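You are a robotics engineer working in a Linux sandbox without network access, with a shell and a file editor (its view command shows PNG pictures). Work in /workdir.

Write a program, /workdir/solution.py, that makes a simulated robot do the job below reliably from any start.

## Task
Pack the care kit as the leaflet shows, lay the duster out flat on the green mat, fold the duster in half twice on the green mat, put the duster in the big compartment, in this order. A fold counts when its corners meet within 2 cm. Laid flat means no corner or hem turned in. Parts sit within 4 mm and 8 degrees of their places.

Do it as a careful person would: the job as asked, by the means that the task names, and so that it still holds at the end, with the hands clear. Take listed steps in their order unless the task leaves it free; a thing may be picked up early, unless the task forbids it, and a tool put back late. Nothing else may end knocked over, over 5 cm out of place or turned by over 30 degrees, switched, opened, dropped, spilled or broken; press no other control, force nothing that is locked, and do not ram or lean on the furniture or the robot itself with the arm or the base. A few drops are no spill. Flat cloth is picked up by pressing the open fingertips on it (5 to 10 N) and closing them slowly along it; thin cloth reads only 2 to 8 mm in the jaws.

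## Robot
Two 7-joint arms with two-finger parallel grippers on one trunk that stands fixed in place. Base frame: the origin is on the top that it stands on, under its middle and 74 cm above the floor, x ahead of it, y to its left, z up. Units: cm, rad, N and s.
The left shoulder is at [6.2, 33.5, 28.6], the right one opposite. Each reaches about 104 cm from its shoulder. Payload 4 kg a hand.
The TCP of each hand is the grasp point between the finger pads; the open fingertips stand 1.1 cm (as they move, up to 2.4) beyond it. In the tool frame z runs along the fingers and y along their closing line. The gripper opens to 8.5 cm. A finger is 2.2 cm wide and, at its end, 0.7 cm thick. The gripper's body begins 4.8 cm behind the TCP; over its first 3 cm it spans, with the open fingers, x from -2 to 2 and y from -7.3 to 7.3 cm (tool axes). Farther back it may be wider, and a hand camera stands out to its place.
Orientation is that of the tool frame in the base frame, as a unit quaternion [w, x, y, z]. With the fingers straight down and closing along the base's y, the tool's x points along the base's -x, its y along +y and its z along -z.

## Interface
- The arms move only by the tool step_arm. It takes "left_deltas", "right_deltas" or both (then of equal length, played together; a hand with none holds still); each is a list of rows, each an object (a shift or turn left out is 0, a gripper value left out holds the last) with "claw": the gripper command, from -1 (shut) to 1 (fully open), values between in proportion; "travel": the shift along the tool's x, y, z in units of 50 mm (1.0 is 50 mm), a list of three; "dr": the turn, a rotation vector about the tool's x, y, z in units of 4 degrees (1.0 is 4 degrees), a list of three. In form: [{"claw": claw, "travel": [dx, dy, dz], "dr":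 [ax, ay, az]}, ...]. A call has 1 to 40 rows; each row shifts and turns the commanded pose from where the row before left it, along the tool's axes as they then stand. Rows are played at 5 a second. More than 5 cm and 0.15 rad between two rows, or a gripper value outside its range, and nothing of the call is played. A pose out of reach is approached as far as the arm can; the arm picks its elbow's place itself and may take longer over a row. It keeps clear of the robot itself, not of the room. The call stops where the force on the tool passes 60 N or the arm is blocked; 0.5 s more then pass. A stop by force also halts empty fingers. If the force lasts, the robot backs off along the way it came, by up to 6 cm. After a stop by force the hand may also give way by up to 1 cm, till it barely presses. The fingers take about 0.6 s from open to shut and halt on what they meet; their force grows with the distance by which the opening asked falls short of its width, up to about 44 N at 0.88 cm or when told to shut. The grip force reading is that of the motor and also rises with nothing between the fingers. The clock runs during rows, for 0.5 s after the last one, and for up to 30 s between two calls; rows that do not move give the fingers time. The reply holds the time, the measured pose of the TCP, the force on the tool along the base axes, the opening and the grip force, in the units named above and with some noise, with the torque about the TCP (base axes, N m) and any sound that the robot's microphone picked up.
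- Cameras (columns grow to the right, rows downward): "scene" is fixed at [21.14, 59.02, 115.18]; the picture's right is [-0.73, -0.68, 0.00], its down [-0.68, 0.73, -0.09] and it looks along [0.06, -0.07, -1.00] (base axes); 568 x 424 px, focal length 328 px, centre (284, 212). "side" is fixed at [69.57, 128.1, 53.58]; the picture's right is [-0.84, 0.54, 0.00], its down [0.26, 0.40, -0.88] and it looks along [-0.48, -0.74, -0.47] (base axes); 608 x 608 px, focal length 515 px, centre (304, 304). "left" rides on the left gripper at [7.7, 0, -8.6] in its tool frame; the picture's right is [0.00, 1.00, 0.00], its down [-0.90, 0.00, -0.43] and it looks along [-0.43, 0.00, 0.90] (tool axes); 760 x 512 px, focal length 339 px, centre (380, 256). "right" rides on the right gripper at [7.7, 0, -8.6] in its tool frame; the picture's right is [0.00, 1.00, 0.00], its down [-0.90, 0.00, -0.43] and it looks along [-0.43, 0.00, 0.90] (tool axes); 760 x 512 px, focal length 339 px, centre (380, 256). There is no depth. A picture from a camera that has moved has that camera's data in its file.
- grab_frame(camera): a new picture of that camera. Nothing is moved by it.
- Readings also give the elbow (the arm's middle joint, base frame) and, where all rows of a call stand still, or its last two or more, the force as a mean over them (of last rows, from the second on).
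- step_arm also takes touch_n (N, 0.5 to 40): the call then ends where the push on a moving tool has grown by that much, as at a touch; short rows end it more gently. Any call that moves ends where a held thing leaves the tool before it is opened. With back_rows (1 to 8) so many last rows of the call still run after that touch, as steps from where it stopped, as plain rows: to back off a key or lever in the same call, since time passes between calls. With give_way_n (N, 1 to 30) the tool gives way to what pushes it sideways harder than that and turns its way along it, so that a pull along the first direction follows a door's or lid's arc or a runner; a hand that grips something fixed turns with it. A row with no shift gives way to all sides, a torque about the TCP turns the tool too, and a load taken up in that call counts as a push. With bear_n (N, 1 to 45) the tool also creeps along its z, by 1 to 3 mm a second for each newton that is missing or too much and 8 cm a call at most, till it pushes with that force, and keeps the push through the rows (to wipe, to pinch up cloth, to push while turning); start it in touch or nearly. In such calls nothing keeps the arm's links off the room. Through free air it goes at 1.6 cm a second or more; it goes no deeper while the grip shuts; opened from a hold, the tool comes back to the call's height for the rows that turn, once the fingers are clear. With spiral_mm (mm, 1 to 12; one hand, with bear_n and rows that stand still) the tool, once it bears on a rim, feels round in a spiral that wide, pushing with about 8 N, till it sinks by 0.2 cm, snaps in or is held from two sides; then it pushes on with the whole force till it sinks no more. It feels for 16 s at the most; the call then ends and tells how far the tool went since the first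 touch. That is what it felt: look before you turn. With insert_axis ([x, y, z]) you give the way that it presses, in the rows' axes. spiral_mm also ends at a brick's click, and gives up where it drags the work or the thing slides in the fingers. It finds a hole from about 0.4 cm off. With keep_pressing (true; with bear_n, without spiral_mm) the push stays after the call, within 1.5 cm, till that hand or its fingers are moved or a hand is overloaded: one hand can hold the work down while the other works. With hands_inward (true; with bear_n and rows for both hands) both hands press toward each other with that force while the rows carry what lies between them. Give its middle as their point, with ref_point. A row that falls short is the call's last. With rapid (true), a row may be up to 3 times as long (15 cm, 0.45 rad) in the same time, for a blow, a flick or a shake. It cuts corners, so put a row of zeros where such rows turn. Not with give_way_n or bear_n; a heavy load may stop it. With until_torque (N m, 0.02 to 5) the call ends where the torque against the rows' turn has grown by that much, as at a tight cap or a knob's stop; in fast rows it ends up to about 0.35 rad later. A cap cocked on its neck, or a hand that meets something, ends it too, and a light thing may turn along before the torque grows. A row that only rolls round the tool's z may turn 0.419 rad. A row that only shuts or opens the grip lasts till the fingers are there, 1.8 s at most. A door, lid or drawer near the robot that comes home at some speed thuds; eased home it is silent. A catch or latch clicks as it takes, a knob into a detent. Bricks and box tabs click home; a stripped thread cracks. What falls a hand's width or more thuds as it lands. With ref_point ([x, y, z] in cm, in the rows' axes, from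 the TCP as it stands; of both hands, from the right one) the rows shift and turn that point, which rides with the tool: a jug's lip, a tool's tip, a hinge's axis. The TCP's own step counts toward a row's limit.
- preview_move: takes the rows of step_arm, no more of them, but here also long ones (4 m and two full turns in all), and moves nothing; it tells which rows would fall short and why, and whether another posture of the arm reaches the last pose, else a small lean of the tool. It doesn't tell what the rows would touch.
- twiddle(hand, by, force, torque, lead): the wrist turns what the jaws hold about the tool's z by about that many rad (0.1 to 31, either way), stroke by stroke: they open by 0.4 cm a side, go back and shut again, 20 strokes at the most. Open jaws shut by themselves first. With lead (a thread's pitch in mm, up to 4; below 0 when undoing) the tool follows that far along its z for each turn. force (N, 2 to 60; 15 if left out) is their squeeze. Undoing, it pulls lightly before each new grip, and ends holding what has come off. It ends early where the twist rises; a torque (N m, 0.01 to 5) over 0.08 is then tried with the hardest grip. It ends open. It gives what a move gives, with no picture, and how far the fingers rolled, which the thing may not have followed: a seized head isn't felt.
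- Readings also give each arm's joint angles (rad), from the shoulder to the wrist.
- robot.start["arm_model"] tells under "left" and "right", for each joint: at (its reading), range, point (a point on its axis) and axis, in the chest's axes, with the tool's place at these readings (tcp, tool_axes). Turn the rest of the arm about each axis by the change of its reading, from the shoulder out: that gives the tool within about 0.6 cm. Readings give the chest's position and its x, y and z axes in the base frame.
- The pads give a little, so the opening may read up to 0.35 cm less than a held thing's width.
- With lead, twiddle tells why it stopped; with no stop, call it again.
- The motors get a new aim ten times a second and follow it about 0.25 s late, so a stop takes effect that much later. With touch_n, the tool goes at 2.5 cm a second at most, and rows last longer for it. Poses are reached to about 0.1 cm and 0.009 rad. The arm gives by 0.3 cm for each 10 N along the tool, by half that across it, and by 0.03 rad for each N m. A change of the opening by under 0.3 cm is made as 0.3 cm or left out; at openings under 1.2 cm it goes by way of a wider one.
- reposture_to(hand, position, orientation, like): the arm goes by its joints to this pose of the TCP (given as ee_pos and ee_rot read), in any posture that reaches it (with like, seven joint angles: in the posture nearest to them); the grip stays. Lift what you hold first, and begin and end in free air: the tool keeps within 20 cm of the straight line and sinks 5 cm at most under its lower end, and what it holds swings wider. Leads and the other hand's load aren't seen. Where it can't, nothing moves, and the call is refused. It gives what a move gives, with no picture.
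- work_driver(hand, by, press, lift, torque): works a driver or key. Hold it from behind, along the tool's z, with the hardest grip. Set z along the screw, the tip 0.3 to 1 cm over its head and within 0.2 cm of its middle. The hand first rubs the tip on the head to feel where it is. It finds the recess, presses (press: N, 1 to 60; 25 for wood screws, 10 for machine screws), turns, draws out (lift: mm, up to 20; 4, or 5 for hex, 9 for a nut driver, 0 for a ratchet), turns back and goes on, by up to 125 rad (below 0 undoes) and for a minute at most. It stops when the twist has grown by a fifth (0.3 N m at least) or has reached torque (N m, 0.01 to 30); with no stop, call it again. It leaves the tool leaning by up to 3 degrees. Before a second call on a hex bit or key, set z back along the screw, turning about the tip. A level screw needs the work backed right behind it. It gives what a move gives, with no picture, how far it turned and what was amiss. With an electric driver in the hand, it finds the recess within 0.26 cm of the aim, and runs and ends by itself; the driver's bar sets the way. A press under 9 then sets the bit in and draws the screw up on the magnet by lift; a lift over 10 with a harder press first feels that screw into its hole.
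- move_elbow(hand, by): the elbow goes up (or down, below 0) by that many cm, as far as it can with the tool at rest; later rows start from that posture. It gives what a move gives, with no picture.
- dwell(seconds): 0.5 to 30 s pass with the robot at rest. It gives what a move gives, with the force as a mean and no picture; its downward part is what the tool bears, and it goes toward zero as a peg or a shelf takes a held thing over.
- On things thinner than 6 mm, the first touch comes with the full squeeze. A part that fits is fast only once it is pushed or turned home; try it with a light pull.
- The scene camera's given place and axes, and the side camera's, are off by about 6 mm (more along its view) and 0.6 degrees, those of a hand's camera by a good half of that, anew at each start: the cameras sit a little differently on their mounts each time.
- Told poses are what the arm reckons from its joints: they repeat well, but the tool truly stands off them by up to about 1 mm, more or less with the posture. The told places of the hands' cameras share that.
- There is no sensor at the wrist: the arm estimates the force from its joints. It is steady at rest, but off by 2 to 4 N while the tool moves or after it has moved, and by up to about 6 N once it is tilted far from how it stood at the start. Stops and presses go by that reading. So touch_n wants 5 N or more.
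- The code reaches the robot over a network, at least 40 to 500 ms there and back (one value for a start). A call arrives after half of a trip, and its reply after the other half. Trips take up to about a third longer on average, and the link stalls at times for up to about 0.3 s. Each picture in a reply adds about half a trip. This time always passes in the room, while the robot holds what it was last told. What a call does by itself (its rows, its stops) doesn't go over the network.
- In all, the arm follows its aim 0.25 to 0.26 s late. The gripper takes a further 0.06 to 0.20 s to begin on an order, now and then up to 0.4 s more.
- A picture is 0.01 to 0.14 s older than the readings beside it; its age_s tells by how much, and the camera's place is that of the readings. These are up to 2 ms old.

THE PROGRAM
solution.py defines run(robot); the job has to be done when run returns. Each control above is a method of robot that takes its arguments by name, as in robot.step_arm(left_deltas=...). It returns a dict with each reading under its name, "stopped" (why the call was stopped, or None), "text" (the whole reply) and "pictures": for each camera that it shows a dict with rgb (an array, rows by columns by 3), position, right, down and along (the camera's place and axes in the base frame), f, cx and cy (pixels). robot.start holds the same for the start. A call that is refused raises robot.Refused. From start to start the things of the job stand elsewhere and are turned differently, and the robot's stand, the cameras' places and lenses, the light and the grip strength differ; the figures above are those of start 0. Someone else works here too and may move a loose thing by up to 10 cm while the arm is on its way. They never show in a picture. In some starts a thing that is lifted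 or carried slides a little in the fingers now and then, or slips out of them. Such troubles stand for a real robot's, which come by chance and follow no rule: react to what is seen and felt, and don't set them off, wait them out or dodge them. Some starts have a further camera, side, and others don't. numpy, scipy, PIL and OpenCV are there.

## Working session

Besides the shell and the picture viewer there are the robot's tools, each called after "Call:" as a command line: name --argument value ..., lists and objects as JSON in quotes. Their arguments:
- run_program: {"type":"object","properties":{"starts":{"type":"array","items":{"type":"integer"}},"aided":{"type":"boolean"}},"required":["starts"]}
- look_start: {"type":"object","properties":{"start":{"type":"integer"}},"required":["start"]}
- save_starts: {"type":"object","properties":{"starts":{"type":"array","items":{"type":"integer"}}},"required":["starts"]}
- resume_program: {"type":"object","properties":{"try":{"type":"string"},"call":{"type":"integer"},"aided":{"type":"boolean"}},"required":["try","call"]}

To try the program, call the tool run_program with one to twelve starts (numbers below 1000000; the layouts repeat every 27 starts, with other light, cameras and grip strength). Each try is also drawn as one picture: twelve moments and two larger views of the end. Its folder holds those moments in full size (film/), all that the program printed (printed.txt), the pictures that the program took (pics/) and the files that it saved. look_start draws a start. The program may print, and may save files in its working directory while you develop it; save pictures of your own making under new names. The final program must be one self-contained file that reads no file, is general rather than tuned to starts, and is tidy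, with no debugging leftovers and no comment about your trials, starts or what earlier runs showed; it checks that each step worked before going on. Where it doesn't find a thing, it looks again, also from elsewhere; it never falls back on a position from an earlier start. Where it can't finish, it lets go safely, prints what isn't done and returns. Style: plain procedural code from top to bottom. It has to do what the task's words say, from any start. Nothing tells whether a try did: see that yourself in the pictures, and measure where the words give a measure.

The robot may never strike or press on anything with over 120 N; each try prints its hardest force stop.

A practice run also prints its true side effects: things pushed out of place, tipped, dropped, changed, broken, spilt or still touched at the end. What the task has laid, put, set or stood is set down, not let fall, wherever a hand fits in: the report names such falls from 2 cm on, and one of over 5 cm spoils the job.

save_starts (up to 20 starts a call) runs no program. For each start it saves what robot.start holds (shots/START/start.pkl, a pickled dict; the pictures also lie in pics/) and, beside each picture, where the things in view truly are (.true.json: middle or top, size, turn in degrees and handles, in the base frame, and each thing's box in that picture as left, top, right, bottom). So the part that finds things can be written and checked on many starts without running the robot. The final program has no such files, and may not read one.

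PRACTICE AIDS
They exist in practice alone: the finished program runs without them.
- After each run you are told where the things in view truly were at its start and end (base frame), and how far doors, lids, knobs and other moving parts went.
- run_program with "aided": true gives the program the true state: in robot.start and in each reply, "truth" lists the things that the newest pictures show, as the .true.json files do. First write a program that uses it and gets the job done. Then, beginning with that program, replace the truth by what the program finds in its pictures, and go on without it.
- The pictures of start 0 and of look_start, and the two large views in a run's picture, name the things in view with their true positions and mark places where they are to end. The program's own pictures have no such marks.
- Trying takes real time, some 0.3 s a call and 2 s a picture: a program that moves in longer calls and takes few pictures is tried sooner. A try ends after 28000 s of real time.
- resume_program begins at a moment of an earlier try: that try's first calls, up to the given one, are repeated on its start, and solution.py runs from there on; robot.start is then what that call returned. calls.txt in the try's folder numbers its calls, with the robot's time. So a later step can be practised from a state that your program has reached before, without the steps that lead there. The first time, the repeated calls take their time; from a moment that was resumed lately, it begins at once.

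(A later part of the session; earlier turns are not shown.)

Call:
run_program --starts '[216,217,218,219,220,221,222,223,224,225,228,242]' --aided true

```text
start 216: the program ran to its end; ended at 1346 s after 534 calls; force stops 0; side effects: none; picture: runs/080_start216/film.png
truly, at the start (base frame, cm): string wax stick middle [28.0, 85.3, 3.2], turned -8.0 degrees; cleaner bottle middle [1.6, 77.1, 4.3], turned 76.0 degrees; lemon oil bottle middle [5.7, 88.6, 3.8], turned -151.0 degrees; pick tin middle [-1.1, 87.2, 1.5], turned -167.0 degrees; steel slide middle [13.3, 87.4, 2.8], turned 107.0 degrees; fret eraser middle [22.0, 91.4, 1.4], turned -10.0 degrees; string winder middle [34.8, 89.4, 1.1], turned -178.0 degrees; duster middle [21.5, 14.2, 2.2], its own corners [[13.5, 9.9, 0.7], [17.9, 16.8, 0.1], [26.8, 22.1, 0.1], [19.4, 5.5, 0.1]], 19% lying open; green mat top [22.7, 43.0, 0.2], turned 90.0 degrees; big compartment top [30.2, 72.5, 0.6], turned 90.0 degrees; folded teal t-shirt middle [25.0, -12.5, 3.1], turned 91.0 degrees; folded teal t-shirt middle [24.7, -12.9, 1.0], turned 89.0 degrees
truly, at the end (base frame, cm): string wax stick middle [10.6, 73.6, 3.8], turned -8.0 degrees; cleaner bottle middle [10.6, 65.2, 4.9], turned 123.0 degrees; lemon oil bottle middle [10.6, 69.6, 4.4], turned -109.0 degrees; pick tin middle [10.6, 78.8, 2.1], turned -118.0 degrees; steel slide middle [16.6, 65.4, 3.4], turned 108.0 degrees; fret eraser middle [16.7, 70.3, 2.0], turned -91.0 degrees; string winder middle [17.0, 77.7, 1.7], turned 90.0 degrees; duster middle [33.0, 35.8, 0.3], its own corners [[47.6, 42.7, -0.1], [18.3, 42.3, 0.5], [18.2, 42.4, 0.3], [45.8, 41.5, -1.5]], 51% lying open; green mat top [22.7, 43.0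, 0.2], turned 90.0 degrees; big compartment top [30.2, 72.5, 0.6], turned 90.0 degrees; folded teal t-shirt middle [25.0, -12.5, 3.1], turned 91.0 degrees; folded teal t-shirt middle [24.7, -12.9, 1.0], turned 89.0 degrees
Stopped, as dev limit. Not done: laying out, folding and putting away the duster; the last check of the kit.

start 217: the program ran to its end; ended at 656 s after 298 calls; force stops 0; side effects: none; picture: runs/080_start217/film.png
truly, at the start (base frame, cm): string wax stick middle [11.3, 97.1, 3.2], turned -39.0 degrees; cleaner bottle middle [-5.5, 83.9, 4.3], turned -74.0 degrees; lemon oil bottle middle [32.3, 96.5, 3.8], turned -24.0 degrees; pick tin middle [5.5, 87.5, 1.5], turned -25.0 degrees; steel slide middle [12.1, 92.8, 2.8], turned -87.0 degrees; fret eraser middle [20.6, 97.4, 1.4], turned 137.0 degrees; string winder middle [20.3, 88.8, 1.1], turned -173.0 degrees; duster middle [20.9, 14.8, 2.3], its own corners [[12.5, 11.1, 0.6], [16.4, 16.3, 0.1], [24.0, 23.3, 0.1], [21.7, 5.9, 0.1]], 21% lying open; green mat top [17.7, 43.0, 0.2], turned 90.0 degrees; big compartment top [25.2, 72.5, 0.6], turned 90.0 degrees; folded teal t-shirt middle [20.0, -12.5, 3.1], turned 91.0 degrees; folded teal t-shirt middle [19.7, -12.9, 1.0], turned 89.0 degrees
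truly, at the end (base frame, cm): string wax stick middle [5.8, 73.8, 3.8], turned -37.0 degrees; cleaner bottle middle [5.7, 65.3, 4.9], turned -27.0 degrees; lemon oil bottle middle [5.8, 69.7, 4.4], turned -22.0 degrees; pick tin middle [5.8, 78.9, 2.1], turned -26.0 degrees; steel slide middle [11.6, 65.3, 3.4], turned -89.0 degrees; fret eraser middle [11.6, 70.3, 2.0], turned 89.0 degrees; string winder middle [12.1, 77.7, 1.7], turned 90.0 degrees; duster middle [25.1, 72.5, 1.0], its own corners [[18.8, 64.8, 1.1], [18.4, 65.1, 0.9], [18.4, 65.1, 0.7], [18.7, 66.1, 1.2]], 26% lying open; green mat top [17.7, 43.0, 0.2], turned 90.0 degrees; big compartment top [25.2, 72.5, 0.6], turned 90.0 degrees; folded teal t-shirt middle [20.0, -12.5, 3.1], turned 91.0 degrees; care case middle [18.7, 72.6, 1.3], turned 90.0 degrees; folded teal t-shirt middle [19.7, -12.9, 1.0], turned 89.0 degrees; leaflet middle [-12.1, 58.0, 13.3], turned 88.0 degrees
Done: the kit is packed, and the duster lies folded twice in the big compartment.

start 218: the program ran to its end; ended at 1313 s after 542 calls; force stops 0; side effects: none; picture: runs/080_start218/film.png
truly, at the start (base frame, cm): string wax stick middle [37.8, 91.0, 3.2], turned 4.0 degrees; cleaner bottle middle [-3.2, 95.6, 4.3], turned 31.0 degrees; lemon oil bottle middle [18.8, 93.0, 3.8], turned 83.0 degrees; pick tin middle [12.0, 92.4, 1.5], turned 27.0 degrees; steel slide middle [24.1, 97.7, 2.8], turned -95.0 degrees; fret eraser middle [8.5, 99.2, 1.4], turned -104.0 degrees; string winder middle [32.9, 99.2, 1.1], turned 172.0 degrees; duster middle [26.6, 16.5, 2.2], its own corners [[18.0, 14.0, 0.1], [21.7, 19.1, 0.1], [30.4, 24.4, 1.1], [27.4, 4.6, 0.1]], 20% lying open;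 green mat top [17.7, 48.0, 0.2], turned 90.0 degrees; big compartment top [25.2, 77.5, 0.6], turned 90.0 degrees; folded teal t-shirt middle [20.0, -7.5, 3.1], turned 91.0 degrees; folded teal t-shirt middle [19.7, -7.9, 1.0], turned 89.0 degrees; care case middle [18.7, 77.5, 1.3], turned 90.0 degrees
truly, at the end (base frame, cm): string wax stick middle [5.1, 77.4, 3.8], turned 9.0 degrees; cleaner bottle middle [5.3, 69.1, 4.9], turned 80.0 degrees; lemon oil bottle middle [5.1, 73.5, 4.4], turned 86.0 degrees; pick tin middle [5.1, 82.6, 2.1], turned 63.0 degrees; steel slide middle [11.3, 69.3, 3.4], turned -92.0 degrees; fret eraser middle [11.2, 74.3, 2.0], turned -89.0 degrees; string winder middle [11.4, 81.7, 1.7], turned 91.0 degrees; duster middle [28.1, 40.5, 0.3], its own corners [[42.4, 47.2, -1.9], [42.6, 47.0, 0.5], [13.3, 46.9, 0.9], [13.5, 47.1, 0.4]], 50% lying open; green mat top [17.7, 48.0, 0.2], turned 90.0 degrees; big compartment top [24.6, 76.8, 0.6], turned 91.0 degrees; folded teal t-shirt middle [20.0, -7.5, 3.1], turned 91.0 degrees; folded teal t-shirt middle [19.7, -7.9, 1.0], turned 89.0 degrees
Stopped, as dev limit. Not done: laying out, folding and putting away the duster; the last check of the kit.

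start 219: the program ran to its end; ended at 1337 s after 585 calls; force stops 0; side effects: none; picture: runs/080_start219/film.png
truly, at the start (base frame, cm): string wax stick middle [16.0, 87.8, 3.2], turned 7.0 degrees; cleaner bottle middle [2.7, 84.4, 4.3], turned -70.0 degrees; lemon oil bottle middle [10.5, 96.0, 3.8], turned 105.0 degrees; pick tin middle [21.5, 87.2, 1.5], turned 87.0 degrees; steel slide middle [15.1, 92.9, 2.8], turned 88.0 degrees; fret eraser middle [28.2, 90.1, 1.4], turned -70.0 degrees; string winder middle [39.1, 91.7, 1.1], turned 58.0 degrees; duster middle [29.1, 12.0, 2.3], its own corners [[21.3, 8.4, 0.1], [23.7, 17.4, 0.1], [30.7, 21.2, 0.1], [30.7, 1.8, 0.1]], 20% lying open; green mat top [22.7, 43.0, 0.2], turned 90.0 degrees; big compartment top [30.2, 72.5, 0.6], turned 90.0 degrees; folded teal t-shirt middle [25.0, -12.5, 3.1], turned 91.0 degrees; folded teal t-shirt middle [24.7, -12.9, 1.0], turned 89.0 degrees; care case middle [23.7, 72.5, 1.3], turned 90.0 degrees
truly, at the end (base frame, cm): string wax stick middle [10.3, 73.7, 3.8], turned 8.0 degrees; cleaner bottle middle [10.2, 65.4, 4.9], turned -23.0 degrees; lemon oil bottle middle [10.3, 69.6, 4.4], turned 107.0 degrees; pick tin middle [10.3, 78.8, 2.1], turned 47.0 degrees; steel slide middle [16.3, 65.3, 3.4], turned 79.0 degrees; fret eraser middle [16.2, 70.3, 2.0], turned -90.0 degrees; string winder middle [16.7, 77.8, 1.7], turned 91.0 degrees; duster middle [26.4, 37.6, 1.1], its own corners [[34.9, 51.4, 0.8], [16.4, 30.0, 0.3], [24.3, 19.1, 0.5], [32.3, 41.8, 0.7]], 48% lying open; green mat top [22.7, 43.0, 0.2], turned 90.0 degrees; big compartment top [29.8, 72.6, 0.6], turned 90.0 degrees; care case middle [23.3, 72.6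, 1.3], turned 90.0 degrees
Stopped, as dev limit. Not done: laying out, folding and putting away the duster; the last check of the kit.

start 220: the program ran to its end; ended at 1207 s after 486 calls; force stops 0; side effects: none; picture: runs/080_start220/film.png
truly, at the start (base frame, cm): string wax stick middle [26.2, 94.6, 3.2], turned -139.0 degrees; cleaner bottle middle [12.6, 87.4, 4.3], turned -90.0 degrees; lemon oil bottle middle [35.0, 97.3, 3.8], turned 161.0 degrees; pick tin middle [20.3, 89.6, 1.5], turned 109.0 degrees; steel slide middle [8.6, 95.1, 2.8], turned -39.0 degrees; fret eraser middle [27.1, 85.8, 1.4], turned 90.0 degrees; string winder middle [38.0, 88.4, 1.1], turned -98.0 degrees; duster middle [33.4, 13.4, 2.0], its own corners [[25.3, 7.7, 1.4], [28.7, 14.6, 0.1], [32.6, 21.8, 0.1], [38.0, 4.3, 0.6]], 22% lying open; green mat top [22.7, 43.0, 0.2], turned 90.0 degrees; big compartment top [30.2, 72.5, 0.6], turned 90.0 degrees; folded teal t-shirt middle [25.0, -12.5, 3.1], turned 91.0 degrees; folded teal t-shirt middle [24.7, -12.9, 1.0], turned 89.0 degrees; care case middle [23.7, 72.5, 1.3], turned 90.0 degrees
truly, at the end (base frame, cm): string wax stick middle [10.4, 73.7, 3.8], turned -137.0 degrees; cleaner bottle middle [10.4, 65.2, 4.9], turned -89.0 degrees; lemon oil bottle middle [10.4, 69.6, 4.4], turned 162.0 degrees; pick tin middle [10.6, 78.8, 2.1], turned 134.0 degrees; steel slide middle [16.4, 65.2, 3.4], turned -37.0 degrees; fret eraser middle [16.4, 70.2, 2.0], turned 91.0 degrees; string winder middle [16.9, 77.5, 1.7], turned 90.0 degrees; duster middle [29.6, 71.7, 1.0], its own corners [[23.1, 64.8, 1.9], [23.3, 64.4, 1.9], [22.5, 64.8, 0.8], [22.7, 64.8, 0.7]], 27% lying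 open; green mat top [22.7, 43.0, 0.2], turned 90.0 degrees; big compartment top [30.0, 72.4, 0.6], turned 90.0 degrees; folded teal t-shirt middle [25.0, -12.5, 3.1], turned 91.0 degrees; folded teal t-shirt middle [24.7, -12.9, 1.0], turned 89.0 degrees; care case middle [23.5, 72.4, 1.3], turned 90.0 degrees; leaflet middle [-10.3, 69.3, 13.3], turned 89.0 degrees
Done: the kit is packed, and the duster lies folded twice in the big compartment.

start 221: the program ran to its end; ended at 1352 s after 555 calls; force stops 0; side effects: none; picture: runs/080_start221/film.png
truly, at the start (base frame, cm): string wax stick middle [41.3, 96.2, 3.2], turned -179.0 degrees; cleaner bottle middle [5.5, 88.9, 4.3], turned -45.0 degrees; lemon oil bottle middle [8.4, 94.9, 3.8], turned -82.0 degrees; pick tin middle [22.9, 88.5, 1.5], turned -11.0 degrees; steel slide middle [17.0, 93.7, 2.8], turned -153.0 degrees; fret eraser middle [-4.8, 88.5, 1.4], turned 64.0 degrees; string winder middle [38.9, 88.1, 1.1], turned -20.0 degrees; duster middle [22.7, 15.2, 2.2], its own corners [[13.7, 12.6, 0.1], [18.6, 17.8, 0.1], [25.0, 24.4, 0.1], [23.3, 5.7, 0.6]], 23% lying open; green mat top [22.7, 43.0, 0.2], turned 90.0 degrees; big compartment top [30.2, 72.5, 0.6], turned 90.0 degrees; care case middle [23.7, 72.5, 1.3], turned 90.0 degrees; folded teal t-shirt middle [25.0, -12.5, 3.1], turned 91.0 degrees; folded teal t-shirt middle [24.7, -12.9, 1.0], turned 89.0 degrees; leaflet middle [-9.5, 60.1, 13.3], turned 85.0 degrees
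truly, at the end (base frame, cm): string wax stick middle [10.2, 74.3, 3.8], turned -154.0 degrees; cleaner bottle middle [10.1, 65.7, 4.9], turned -7.0 degrees; lemon oil bottle middle [10.2, 70.1, 4.4], turned -81.0 degrees; pick tin middle [10.4, 79.2, 2.1], turned -7.0 degrees; steel slide middle [16.2, 65.6, 3.4], turned -156.0 degrees; fret eraser middle [16.1, 70.6, 2.0], turned 89.0 degrees; string winder middle [16.7, 78.0, 1.7], turned 90.0 degrees; duster middle [25.1, 41.4, 0.3], its own corners [[9.8, 55.4, 0.3], [11.0, 26.0, 0.3], [40.6, 27.5, 1.0], [39.1, 56.4, 0.3]], 100% lying open; green mat top [22.7, 43.0, 0.2], turned 90.0 degrees; big compartment top [29.8, 72.6, 0.6], turned 89.0 degrees; folded teal t-shirt middle [25.0, -12.5, 3.1], turned 91.0 degrees; folded teal t-shirt middle [24.7, -12.9, 1.0], turned 89.0 degrees
Stopped, as dev limit. Not done: laying out, folding and putting away the duster; the last check of the kit.

start 222: the program ran to its end; ended at 1355 s after 534 calls; force stops 0; side effects: none; picture: runs/080_start222/film.png
truly, at the start (base frame, cm): string wax stick middle [39.6, 85.6, 3.2], turned -10.0 degrees; cleaner bottle middle [30.4, 88.5, 4.3], turned 44.0 degrees; lemon oil bottle middle [5.2, 88.8, 3.8], turned -57.0 degrees; pick tin middle [22.1, 88.5, 1.5], turned 106.0 degrees; steel slide middle [12.6, 93.7, 2.8], turned -65.0 degrees; fret eraser middle [7.9, 96.2, 1.4], turned -170.0 degrees; string winder middle [38.5, 92.6, 1.1], turned -22.0 degrees; duster middle [24.7, 13.6, 2.3], its own corners [[16.1, 11.6, 0.1], [20.7, 16.2, 0.1], [29.2, 21.1, 0.1], [23.6, 4.2, 0.1]], 20% lying open; green mat top [22.7, 43.0, 0.2], turned 90.0 degrees; big compartment top [30.2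, 72.5, 0.6], turned 90.0 degrees; leaflet middle [-12.8, 64.3, 13.3], turned 89.0 degrees; folded teal t-shirt middle [25.0, -12.5, 3.1], turned 91.0 degrees; folded teal t-shirt middle [24.7, -12.9, 1.0], turned 89.0 degrees; care case middle [23.7, 72.5, 1.3], turned 90.0 degrees
truly, at the end (base frame, cm): string wax stick middle [10.6, 73.7, 3.8], turned -9.0 degrees; cleaner bottle middle [10.6, 65.3, 4.9], turned 45.0 degrees; lemon oil bottle middle [10.7, 69.6, 4.4], turned -16.0 degrees; pick tin middle [10.8, 78.9, 2.1], turned 104.0 degrees; steel slide middle [16.6, 65.5, 3.4], turned -54.0 degrees; fret eraser middle [16.6, 70.4, 2.0], turned -90.0 degrees; string winder middle [17.1, 77.9, 1.7], turned 88.0 degrees; duster middle [35.2, 29.5, 0.3], its own corners [[46.8, 44.6, -2.0], [46.0, 15.6, -2.8], [31.0, 15.7, 1.7], [32.3, 41.8, 0.9]], 69% lying open; green mat top [22.7, 43.0, 0.2], turned 90.0 degrees; big compartment top [30.2, 72.5, 0.6], turned 90.0 degrees; folded teal t-shirt middle [25.0, -12.5, 3.1], turned 91.0 degrees; folded teal t-shirt middle [24.7, -12.9, 1.0], turned 89.0 degrees
Stopped, as dev limit. Not done: laying out, folding and putting away the duster; the last check of the kit.

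start 223: the program ran to its end; ended at 660 s after 312 calls; force stops 0; side effects: none; picture: runs/080_start223/film.png
truly, at the start (base frame, cm): string wax stick middle [19.3, 90.3, 3.2], turned -130.0 degrees; cleaner bottle middle [3.8, 83.5, 4.3], turned 11.0 degrees; lemon oil bottle middle [13.9, 89.2, 3.8], turned 61.0 degrees; pick tin middle [18.0, 82.9, 1.5], turned -179.0 degrees; steel slide middle [43.8, 76.6, 2.8], turned -18.0 degrees; fret eraser middle [24.4, 81.5, 1.4], turned 139.0 degrees; string winder middle [38.0, 88.0, 1.1], turned 66.0 degrees; duster middle [26.1, 9.9, 2.3], its own corners [[17.6, 5.2, 0.8], [20.7, 10.3, 0.1], [28.3, 19.4, 0.1], [27.3, 2.5, 0.1]], 20% lying open; green mat top [22.7, 38.0, 0.2], turned 90.0 degrees; big compartment top [30.2, 67.5, 0.6], turned 90.0 degrees; leaflet middle [-10.9, 62.1, 13.3], turned 88.0 degrees; care case middle [23.7, 67.5, 1.3], turned 90.0 degrees; folded teal t-shirt middle [25.0, -17.5, 3.1], turned 91.0 degrees; folded teal t-shirt middle [24.7, -17.9, 1.0], turned 89.0 degrees
truly, at the end (base frame, cm): string wax stick middle [10.8, 68.7, 3.8], turned -128.0 degrees; cleaner bottle middle [10.8, 60.2, 4.9], turned 59.0 degrees; lemon oil bottle middle [10.8, 64.7, 4.4], turned 52.0 degrees; pick tin middle [10.8, 73.8, 2.1], turned -177.0 degrees; steel slide middle [16.7, 60.2, 3.4], turned -18.0 degrees; fret eraser middle [16.6, 65.3, 2.0], turned 90.0 degrees; string winder middle [17.1, 72.6, 1.7], turned 89.0 degrees; duster middle [30.1, 67.6, 1.0], its own corners [[23.1, 60.8, 1.3], [23.8, 60.1, 1.2], [23.4, 60.2, 1.0], [23.4, 60.5, 0.8]], 26% lying open; green mat top [22.7, 38.0, 0.2], turned 90.0 degrees; big compartment top [30.2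, 67.5, 0.6], turned 90.0 degrees; folded teal t-shirt middle [25.0, -17.5, 3.1], turned 91.0 degrees; folded teal t-shirt middle [24.7, -17.9, 1.0], turned 89.0 degrees; care case middle [23.7, 67.5, 1.3], turned 90.0 degrees; leaflet middle [-10.9, 62.1, 13.3], turned 88.0 degrees
Done: the kit is packed, and the duster lies folded twice in the big compartment.

start 224: the program ran to its end; ended at 1309 s after 582 calls; force stops 0; side effects: none; picture: runs/080_start224/film.png
truly, at the start (base frame, cm): string wax stick middle [33.6, 86.8, 3.2], turned 63.0 degrees; cleaner bottle middle [13.5, 88.6, 4.3], turned -116.0 degrees; lemon oil bottle middle [17.9, 94.6, 3.8], turned 54.0 degrees; pick tin middle [0.4, 86.2, 1.5], turned -55.0 degrees; steel slide middle [25.0, 93.0, 2.8], turned -115.0 degrees; fret eraser middle [24.7, 86.3, 1.4], turned 92.0 degrees; string winder middle [37.9, 93.8, 1.1], turned -173.0 degrees; duster middle [27.8, 12.0, 2.7], its own corners [[23.2, 5.8, 0.4], [25.0, 12.7, 0.1], [28.4, 20.7, 0.1], [28.4, 4.9, 0.1]], 18% lying open; green mat top [22.7, 43.0, 0.2], turned 90.0 degrees; big compartment top [30.2, 72.5, 0.6], turned 90.0 degrees; leaflet middle [-11.5, 56.0, 13.3], turned 89.0 degrees; folded teal t-shirt middle [25.0, -12.5, 3.1], turned 91.0 degrees; folded teal t-shirt middle [24.7, -12.9, 1.0], turned 89.0 degrees; care case middle [23.7, 72.5, 1.3], turned 90.0 degrees
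truly, at the end (base frame, cm): string wax stick middle [10.8, 73.7, 3.8], turned 65.0 degrees; cleaner bottle middle [10.8, 65.2, 4.9], turned -114.0 degrees; lemon oil bottle middle [10.8, 69.6, 4.4], turned 56.0 degrees; pick tin middle [10.8, 78.8, 2.1], turned -8.0 degrees; steel slide middle [16.8, 65.3, 3.4], turned -113.0 degrees; fret eraser middle [16.6, 70.2, 2.0], turned 90.0 degrees; string winder middle [17.2, 77.7, 1.7], turned 89.0 degrees; duster middle [19.6, 28.6, 0.6], its own corners [[19.7, 44.7, 0.7], [16.6, 19.4, 3.0], [24.5, 10.7, 1.2], [34.7, 37.5, 0.3]], 64% lying open; green mat top [22.7, 43.0, 0.2], turned 90.0 degrees; big compartment top [30.2, 72.5, 0.6], turned 90.0 degrees; folded teal t-shirt middle [25.0, -12.5, 3.1], turned 91.0 degrees; folded teal t-shirt middle [24.7, -12.9, 1.0], turned 89.0 degrees
Stopped, as dev limit. Not done: laying out, folding and putting away the duster; the last check of the kit.

start 225: the program ran to its end; ended at 798 s after 368 calls; force stops 0; side effects: none; picture: runs/080_start225/film.png
truly, at the start (base frame, cm): string wax stick middle [14.2, 96.0, 3.2], turned -104.0 degrees; cleaner bottle middle [-13.5, 83.5, 4.3], turned 21.0 degrees; lemon oil bottle middle [2.8, 86.8, 3.8], turned -94.0 degrees; pick tin middle [12.9, 86.9, 1.5], turned 168.0 degrees; steel slide middle [6.6, 92.3, 2.8], turned 64.0 degrees; fret eraser middle [19.2, 88.5, 1.4], turned -17.0 degrees; string winder middle [33.4, 91.6, 1.1], turned 22.0 degrees; duster middle [25.0, 10.6, 2.2], its own corners [[17.1, 7.3, 1.5], [20.8, 12.5, 0.1], [30.2, 19.3, 0.1], [22.0, 2.3, 0.1]], 20% lying open; green mat top [17.7, 43.0, 0.2], turned 90.0 degrees; big compartment top [25.2, 72.5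, 0.6], turned 90.0 degrees; folded teal t-shirt middle [20.0, -12.5, 3.1], turned 91.0 degrees; folded teal t-shirt middle [19.7, -12.9, 1.0], turned 89.0 degrees; care case middle [18.7, 72.5, 1.3], turned 90.0 degrees
truly, at the end (base frame, cm): string wax stick middle [14.2, 96.0, 3.2], turned -104.0 degrees; cleaner bottle middle [-13.5, 83.5, 4.3], turned 21.0 degrees; lemon oil bottle middle [25.6, 47.4, 4.0], turned -83.0 degrees; pick tin middle [12.9, 86.1, 1.5], turned 169.0 degrees; steel slide middle [12.3, 90.9, 1.1], turned 127.0 degrees; fret eraser middle [11.7, 70.2, 2.0], turned -90.0 degrees; string winder middle [12.1, 77.6, 1.7], turned 90.0 degrees; duster middle [25.0, 10.6, 2.2], its own corners [[17.1, 7.3, 1.5], [20.8, 12.5, 0.1], [30.2, 19.3, 0.1], [22.0, 2.3, 0.1]], 20% lying open; green mat top [17.7, 43.0, 0.2], turned 90.0 degrees; big compartment top [25.2, 72.4, 0.6], turned 90.0 degrees; care case middle [18.7, 72.4, 1.3], turned 90.0 degrees; folded teal t-shirt middle [20.0, -12.5, 3.1], turned 91.0 degrees; folded teal t-shirt middle [19.7, -12.9, 1.0], turned 89.0 degrees; leaflet middle [-12.3, 54.1, 13.3], turned 85.0 degrees
Stopped, as the steel slide is not in its pocket. Not done: packing the kit; laying out, folding and putting away the duster; the last check of the kit.

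start 228: the program ran to its end; ended at 756 s after 329 calls; force stops 0; side effects: none; picture: runs/080_start228/film.png
truly, at the start (base frame, cm): string wax stick middle [9.5, 90.9, 3.2], turned -26.0 degrees; cleaner bottle middle [-8.9, 90.9, 4.3], turned 50.0 degrees; lemon oil bottle middle [19.1, 99.0, 3.8], turned -78.0 degrees; pick tin middle [24.3, 92.1, 1.5], turned -73.0 degrees; steel slide middle [17.8, 94.3, 2.8], turned -72.0 degrees; fret eraser middle [8.9, 99.3, 1.4], turned 165.0 degrees; string winder middle [33.8, 95.7, 1.1], turned 155.0 degrees; duster middle [21.8, 16.0, 2.3], its own corners [[13.5, 12.9, 0.6], [17.7, 19.4, 0.1], [24.8, 24.9, 0.1], [20.7, 6.1, 0.1]], 21% lying open; green mat top [17.7, 48.0, 0.2], turned 90.0 degrees; big compartment top [25.2, 77.5, 0.6], turned 90.0 degrees; folded teal t-shirt middle [20.0, -7.5, 3.1], turned 91.0 degrees; folded teal t-shirt middle [19.7, -7.9, 1.0], turned 89.0 degrees
truly, at the end (base frame, cm): string wax stick middle [5.7, 78.8, 3.8], turned -25.0 degrees; cleaner bottle middle [5.7, 70.3, 4.9], turned 103.0 degrees; lemon oil bottle middle [5.7, 74.7, 4.4], turned -76.0 degrees; pick tin middle [5.8, 83.9, 2.1], turned -71.0 degrees; steel slide middle [11.8, 70.5, 3.4], turned -70.0 degrees; fret eraser middle [11.8, 75.3, 2.0], turned 90.0 degrees; string winder middle [12.1, 82.8, 1.7], turned 90.0 degrees; duster middle [24.9, 77.5, 1.0], its own corners [[18.4, 70.0, 0.9], [17.6, 70.9, 0.9], [17.6, 70.7, 0.7], [18.2, 71.4, 1.6]], 26% lying open; green mat top [17.7, 48.0, 0.2], turned 90.0 degrees; big compartment top [25.2, 77.6, 0.6], turned 90.0 degrees; care case middle [18.7, 77.6, 1.3], turned 90.0 degrees; folded teal t-shirt middle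 [20.0, -7.5, 3.1], turned 91.0 degrees; folded teal t-shirt middle [19.7, -7.9, 1.0], turned 89.0 degrees; leaflet middle [-14.4, 59.5, 13.3], turned 87.0 degrees
Done: the kit is packed, and the duster lies folded twice in the big compartment.

start 242: the program ran to its end; ended at 1328 s after 540 calls; force stops 0; side effects: none; picture: runs/080_start242/film.png
truly, at the start (base frame, cm): string wax stick middle [36.0, 96.1, 3.2], turned -22.0 degrees; cleaner bottle middle [21.8, 96.0, 4.3], turned -42.0 degrees; lemon oil bottle middle [15.5, 89.0, 3.8], turned 13.0 degrees; pick tin middle [2.6, 88.8, 1.5], turned -93.0 degrees; steel slide middle [28.4, 96.1, 2.8], turned -56.0 degrees; fret eraser middle [22.2, 89.3, 1.4], turned 109.0 degrees; string winder middle [32.4, 87.3, 1.1], turned -164.0 degrees; duster middle [21.1, 10.7, 2.2], its own corners [[13.2, 6.2, 0.9], [16.3, 12.6, 0.1], [20.8, 20.0, 0.1], [21.1, 1.6, 0.1]], 20% lying open; green mat top [17.7, 43.0, 0.2], turned 90.0 degrees; big compartment top [25.2, 72.5, 0.6], turned 90.0 degrees; care case middle [18.7, 72.5, 1.3], turned 90.0 degrees; folded teal t-shirt middle [20.0, -12.5, 3.1], turned 91.0 degrees; leaflet middle [-13.2, 57.4, 13.3], turned 93.0 degrees; folded teal t-shirt middle [19.7, -12.9, 1.0], turned 89.0 degrees
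truly, at the end (base frame, cm): string wax stick middle [5.7, 73.8, 3.8], turned -21.0 degrees; cleaner bottle middle [5.7, 65.3, 4.9], turned -40.0 degrees; lemon oil bottle middle [5.8, 69.8, 4.4], turned 14.0 degrees; pick tin middle [5.7, 78.9, 2.1], turned -68.0 degrees; steel slide middle [11.8, 65.4, 3.4], turned -20.0 degrees; fret eraser middle [11.7, 70.3, 2.0], turned 90.0 degrees; string winder middle [12.1, 77.8, 1.7], turned 89.0 degrees; duster middle [25.2, 36.6, 1.0], its own corners [[12.6, 29.3, 1.2], [24.4, 25.1, 0.1], [34.6, 39.9, 0.3], [28.1, 45.2, 3.7]], 55% lying open; green mat top [17.7, 43.0, 0.2], turned 90.0 degrees; big compartment top [25.2, 72.5, 0.6], turned 90.0 degrees; care case middle [18.7, 72.6, 1.3], turned 90.0 degrees; leaflet middle [-13.2, 57.4, 13.3], turned 93.0 degrees
Stopped, as dev limit. Not done: laying out, folding and putting away the duster; the last check of the kit.
```

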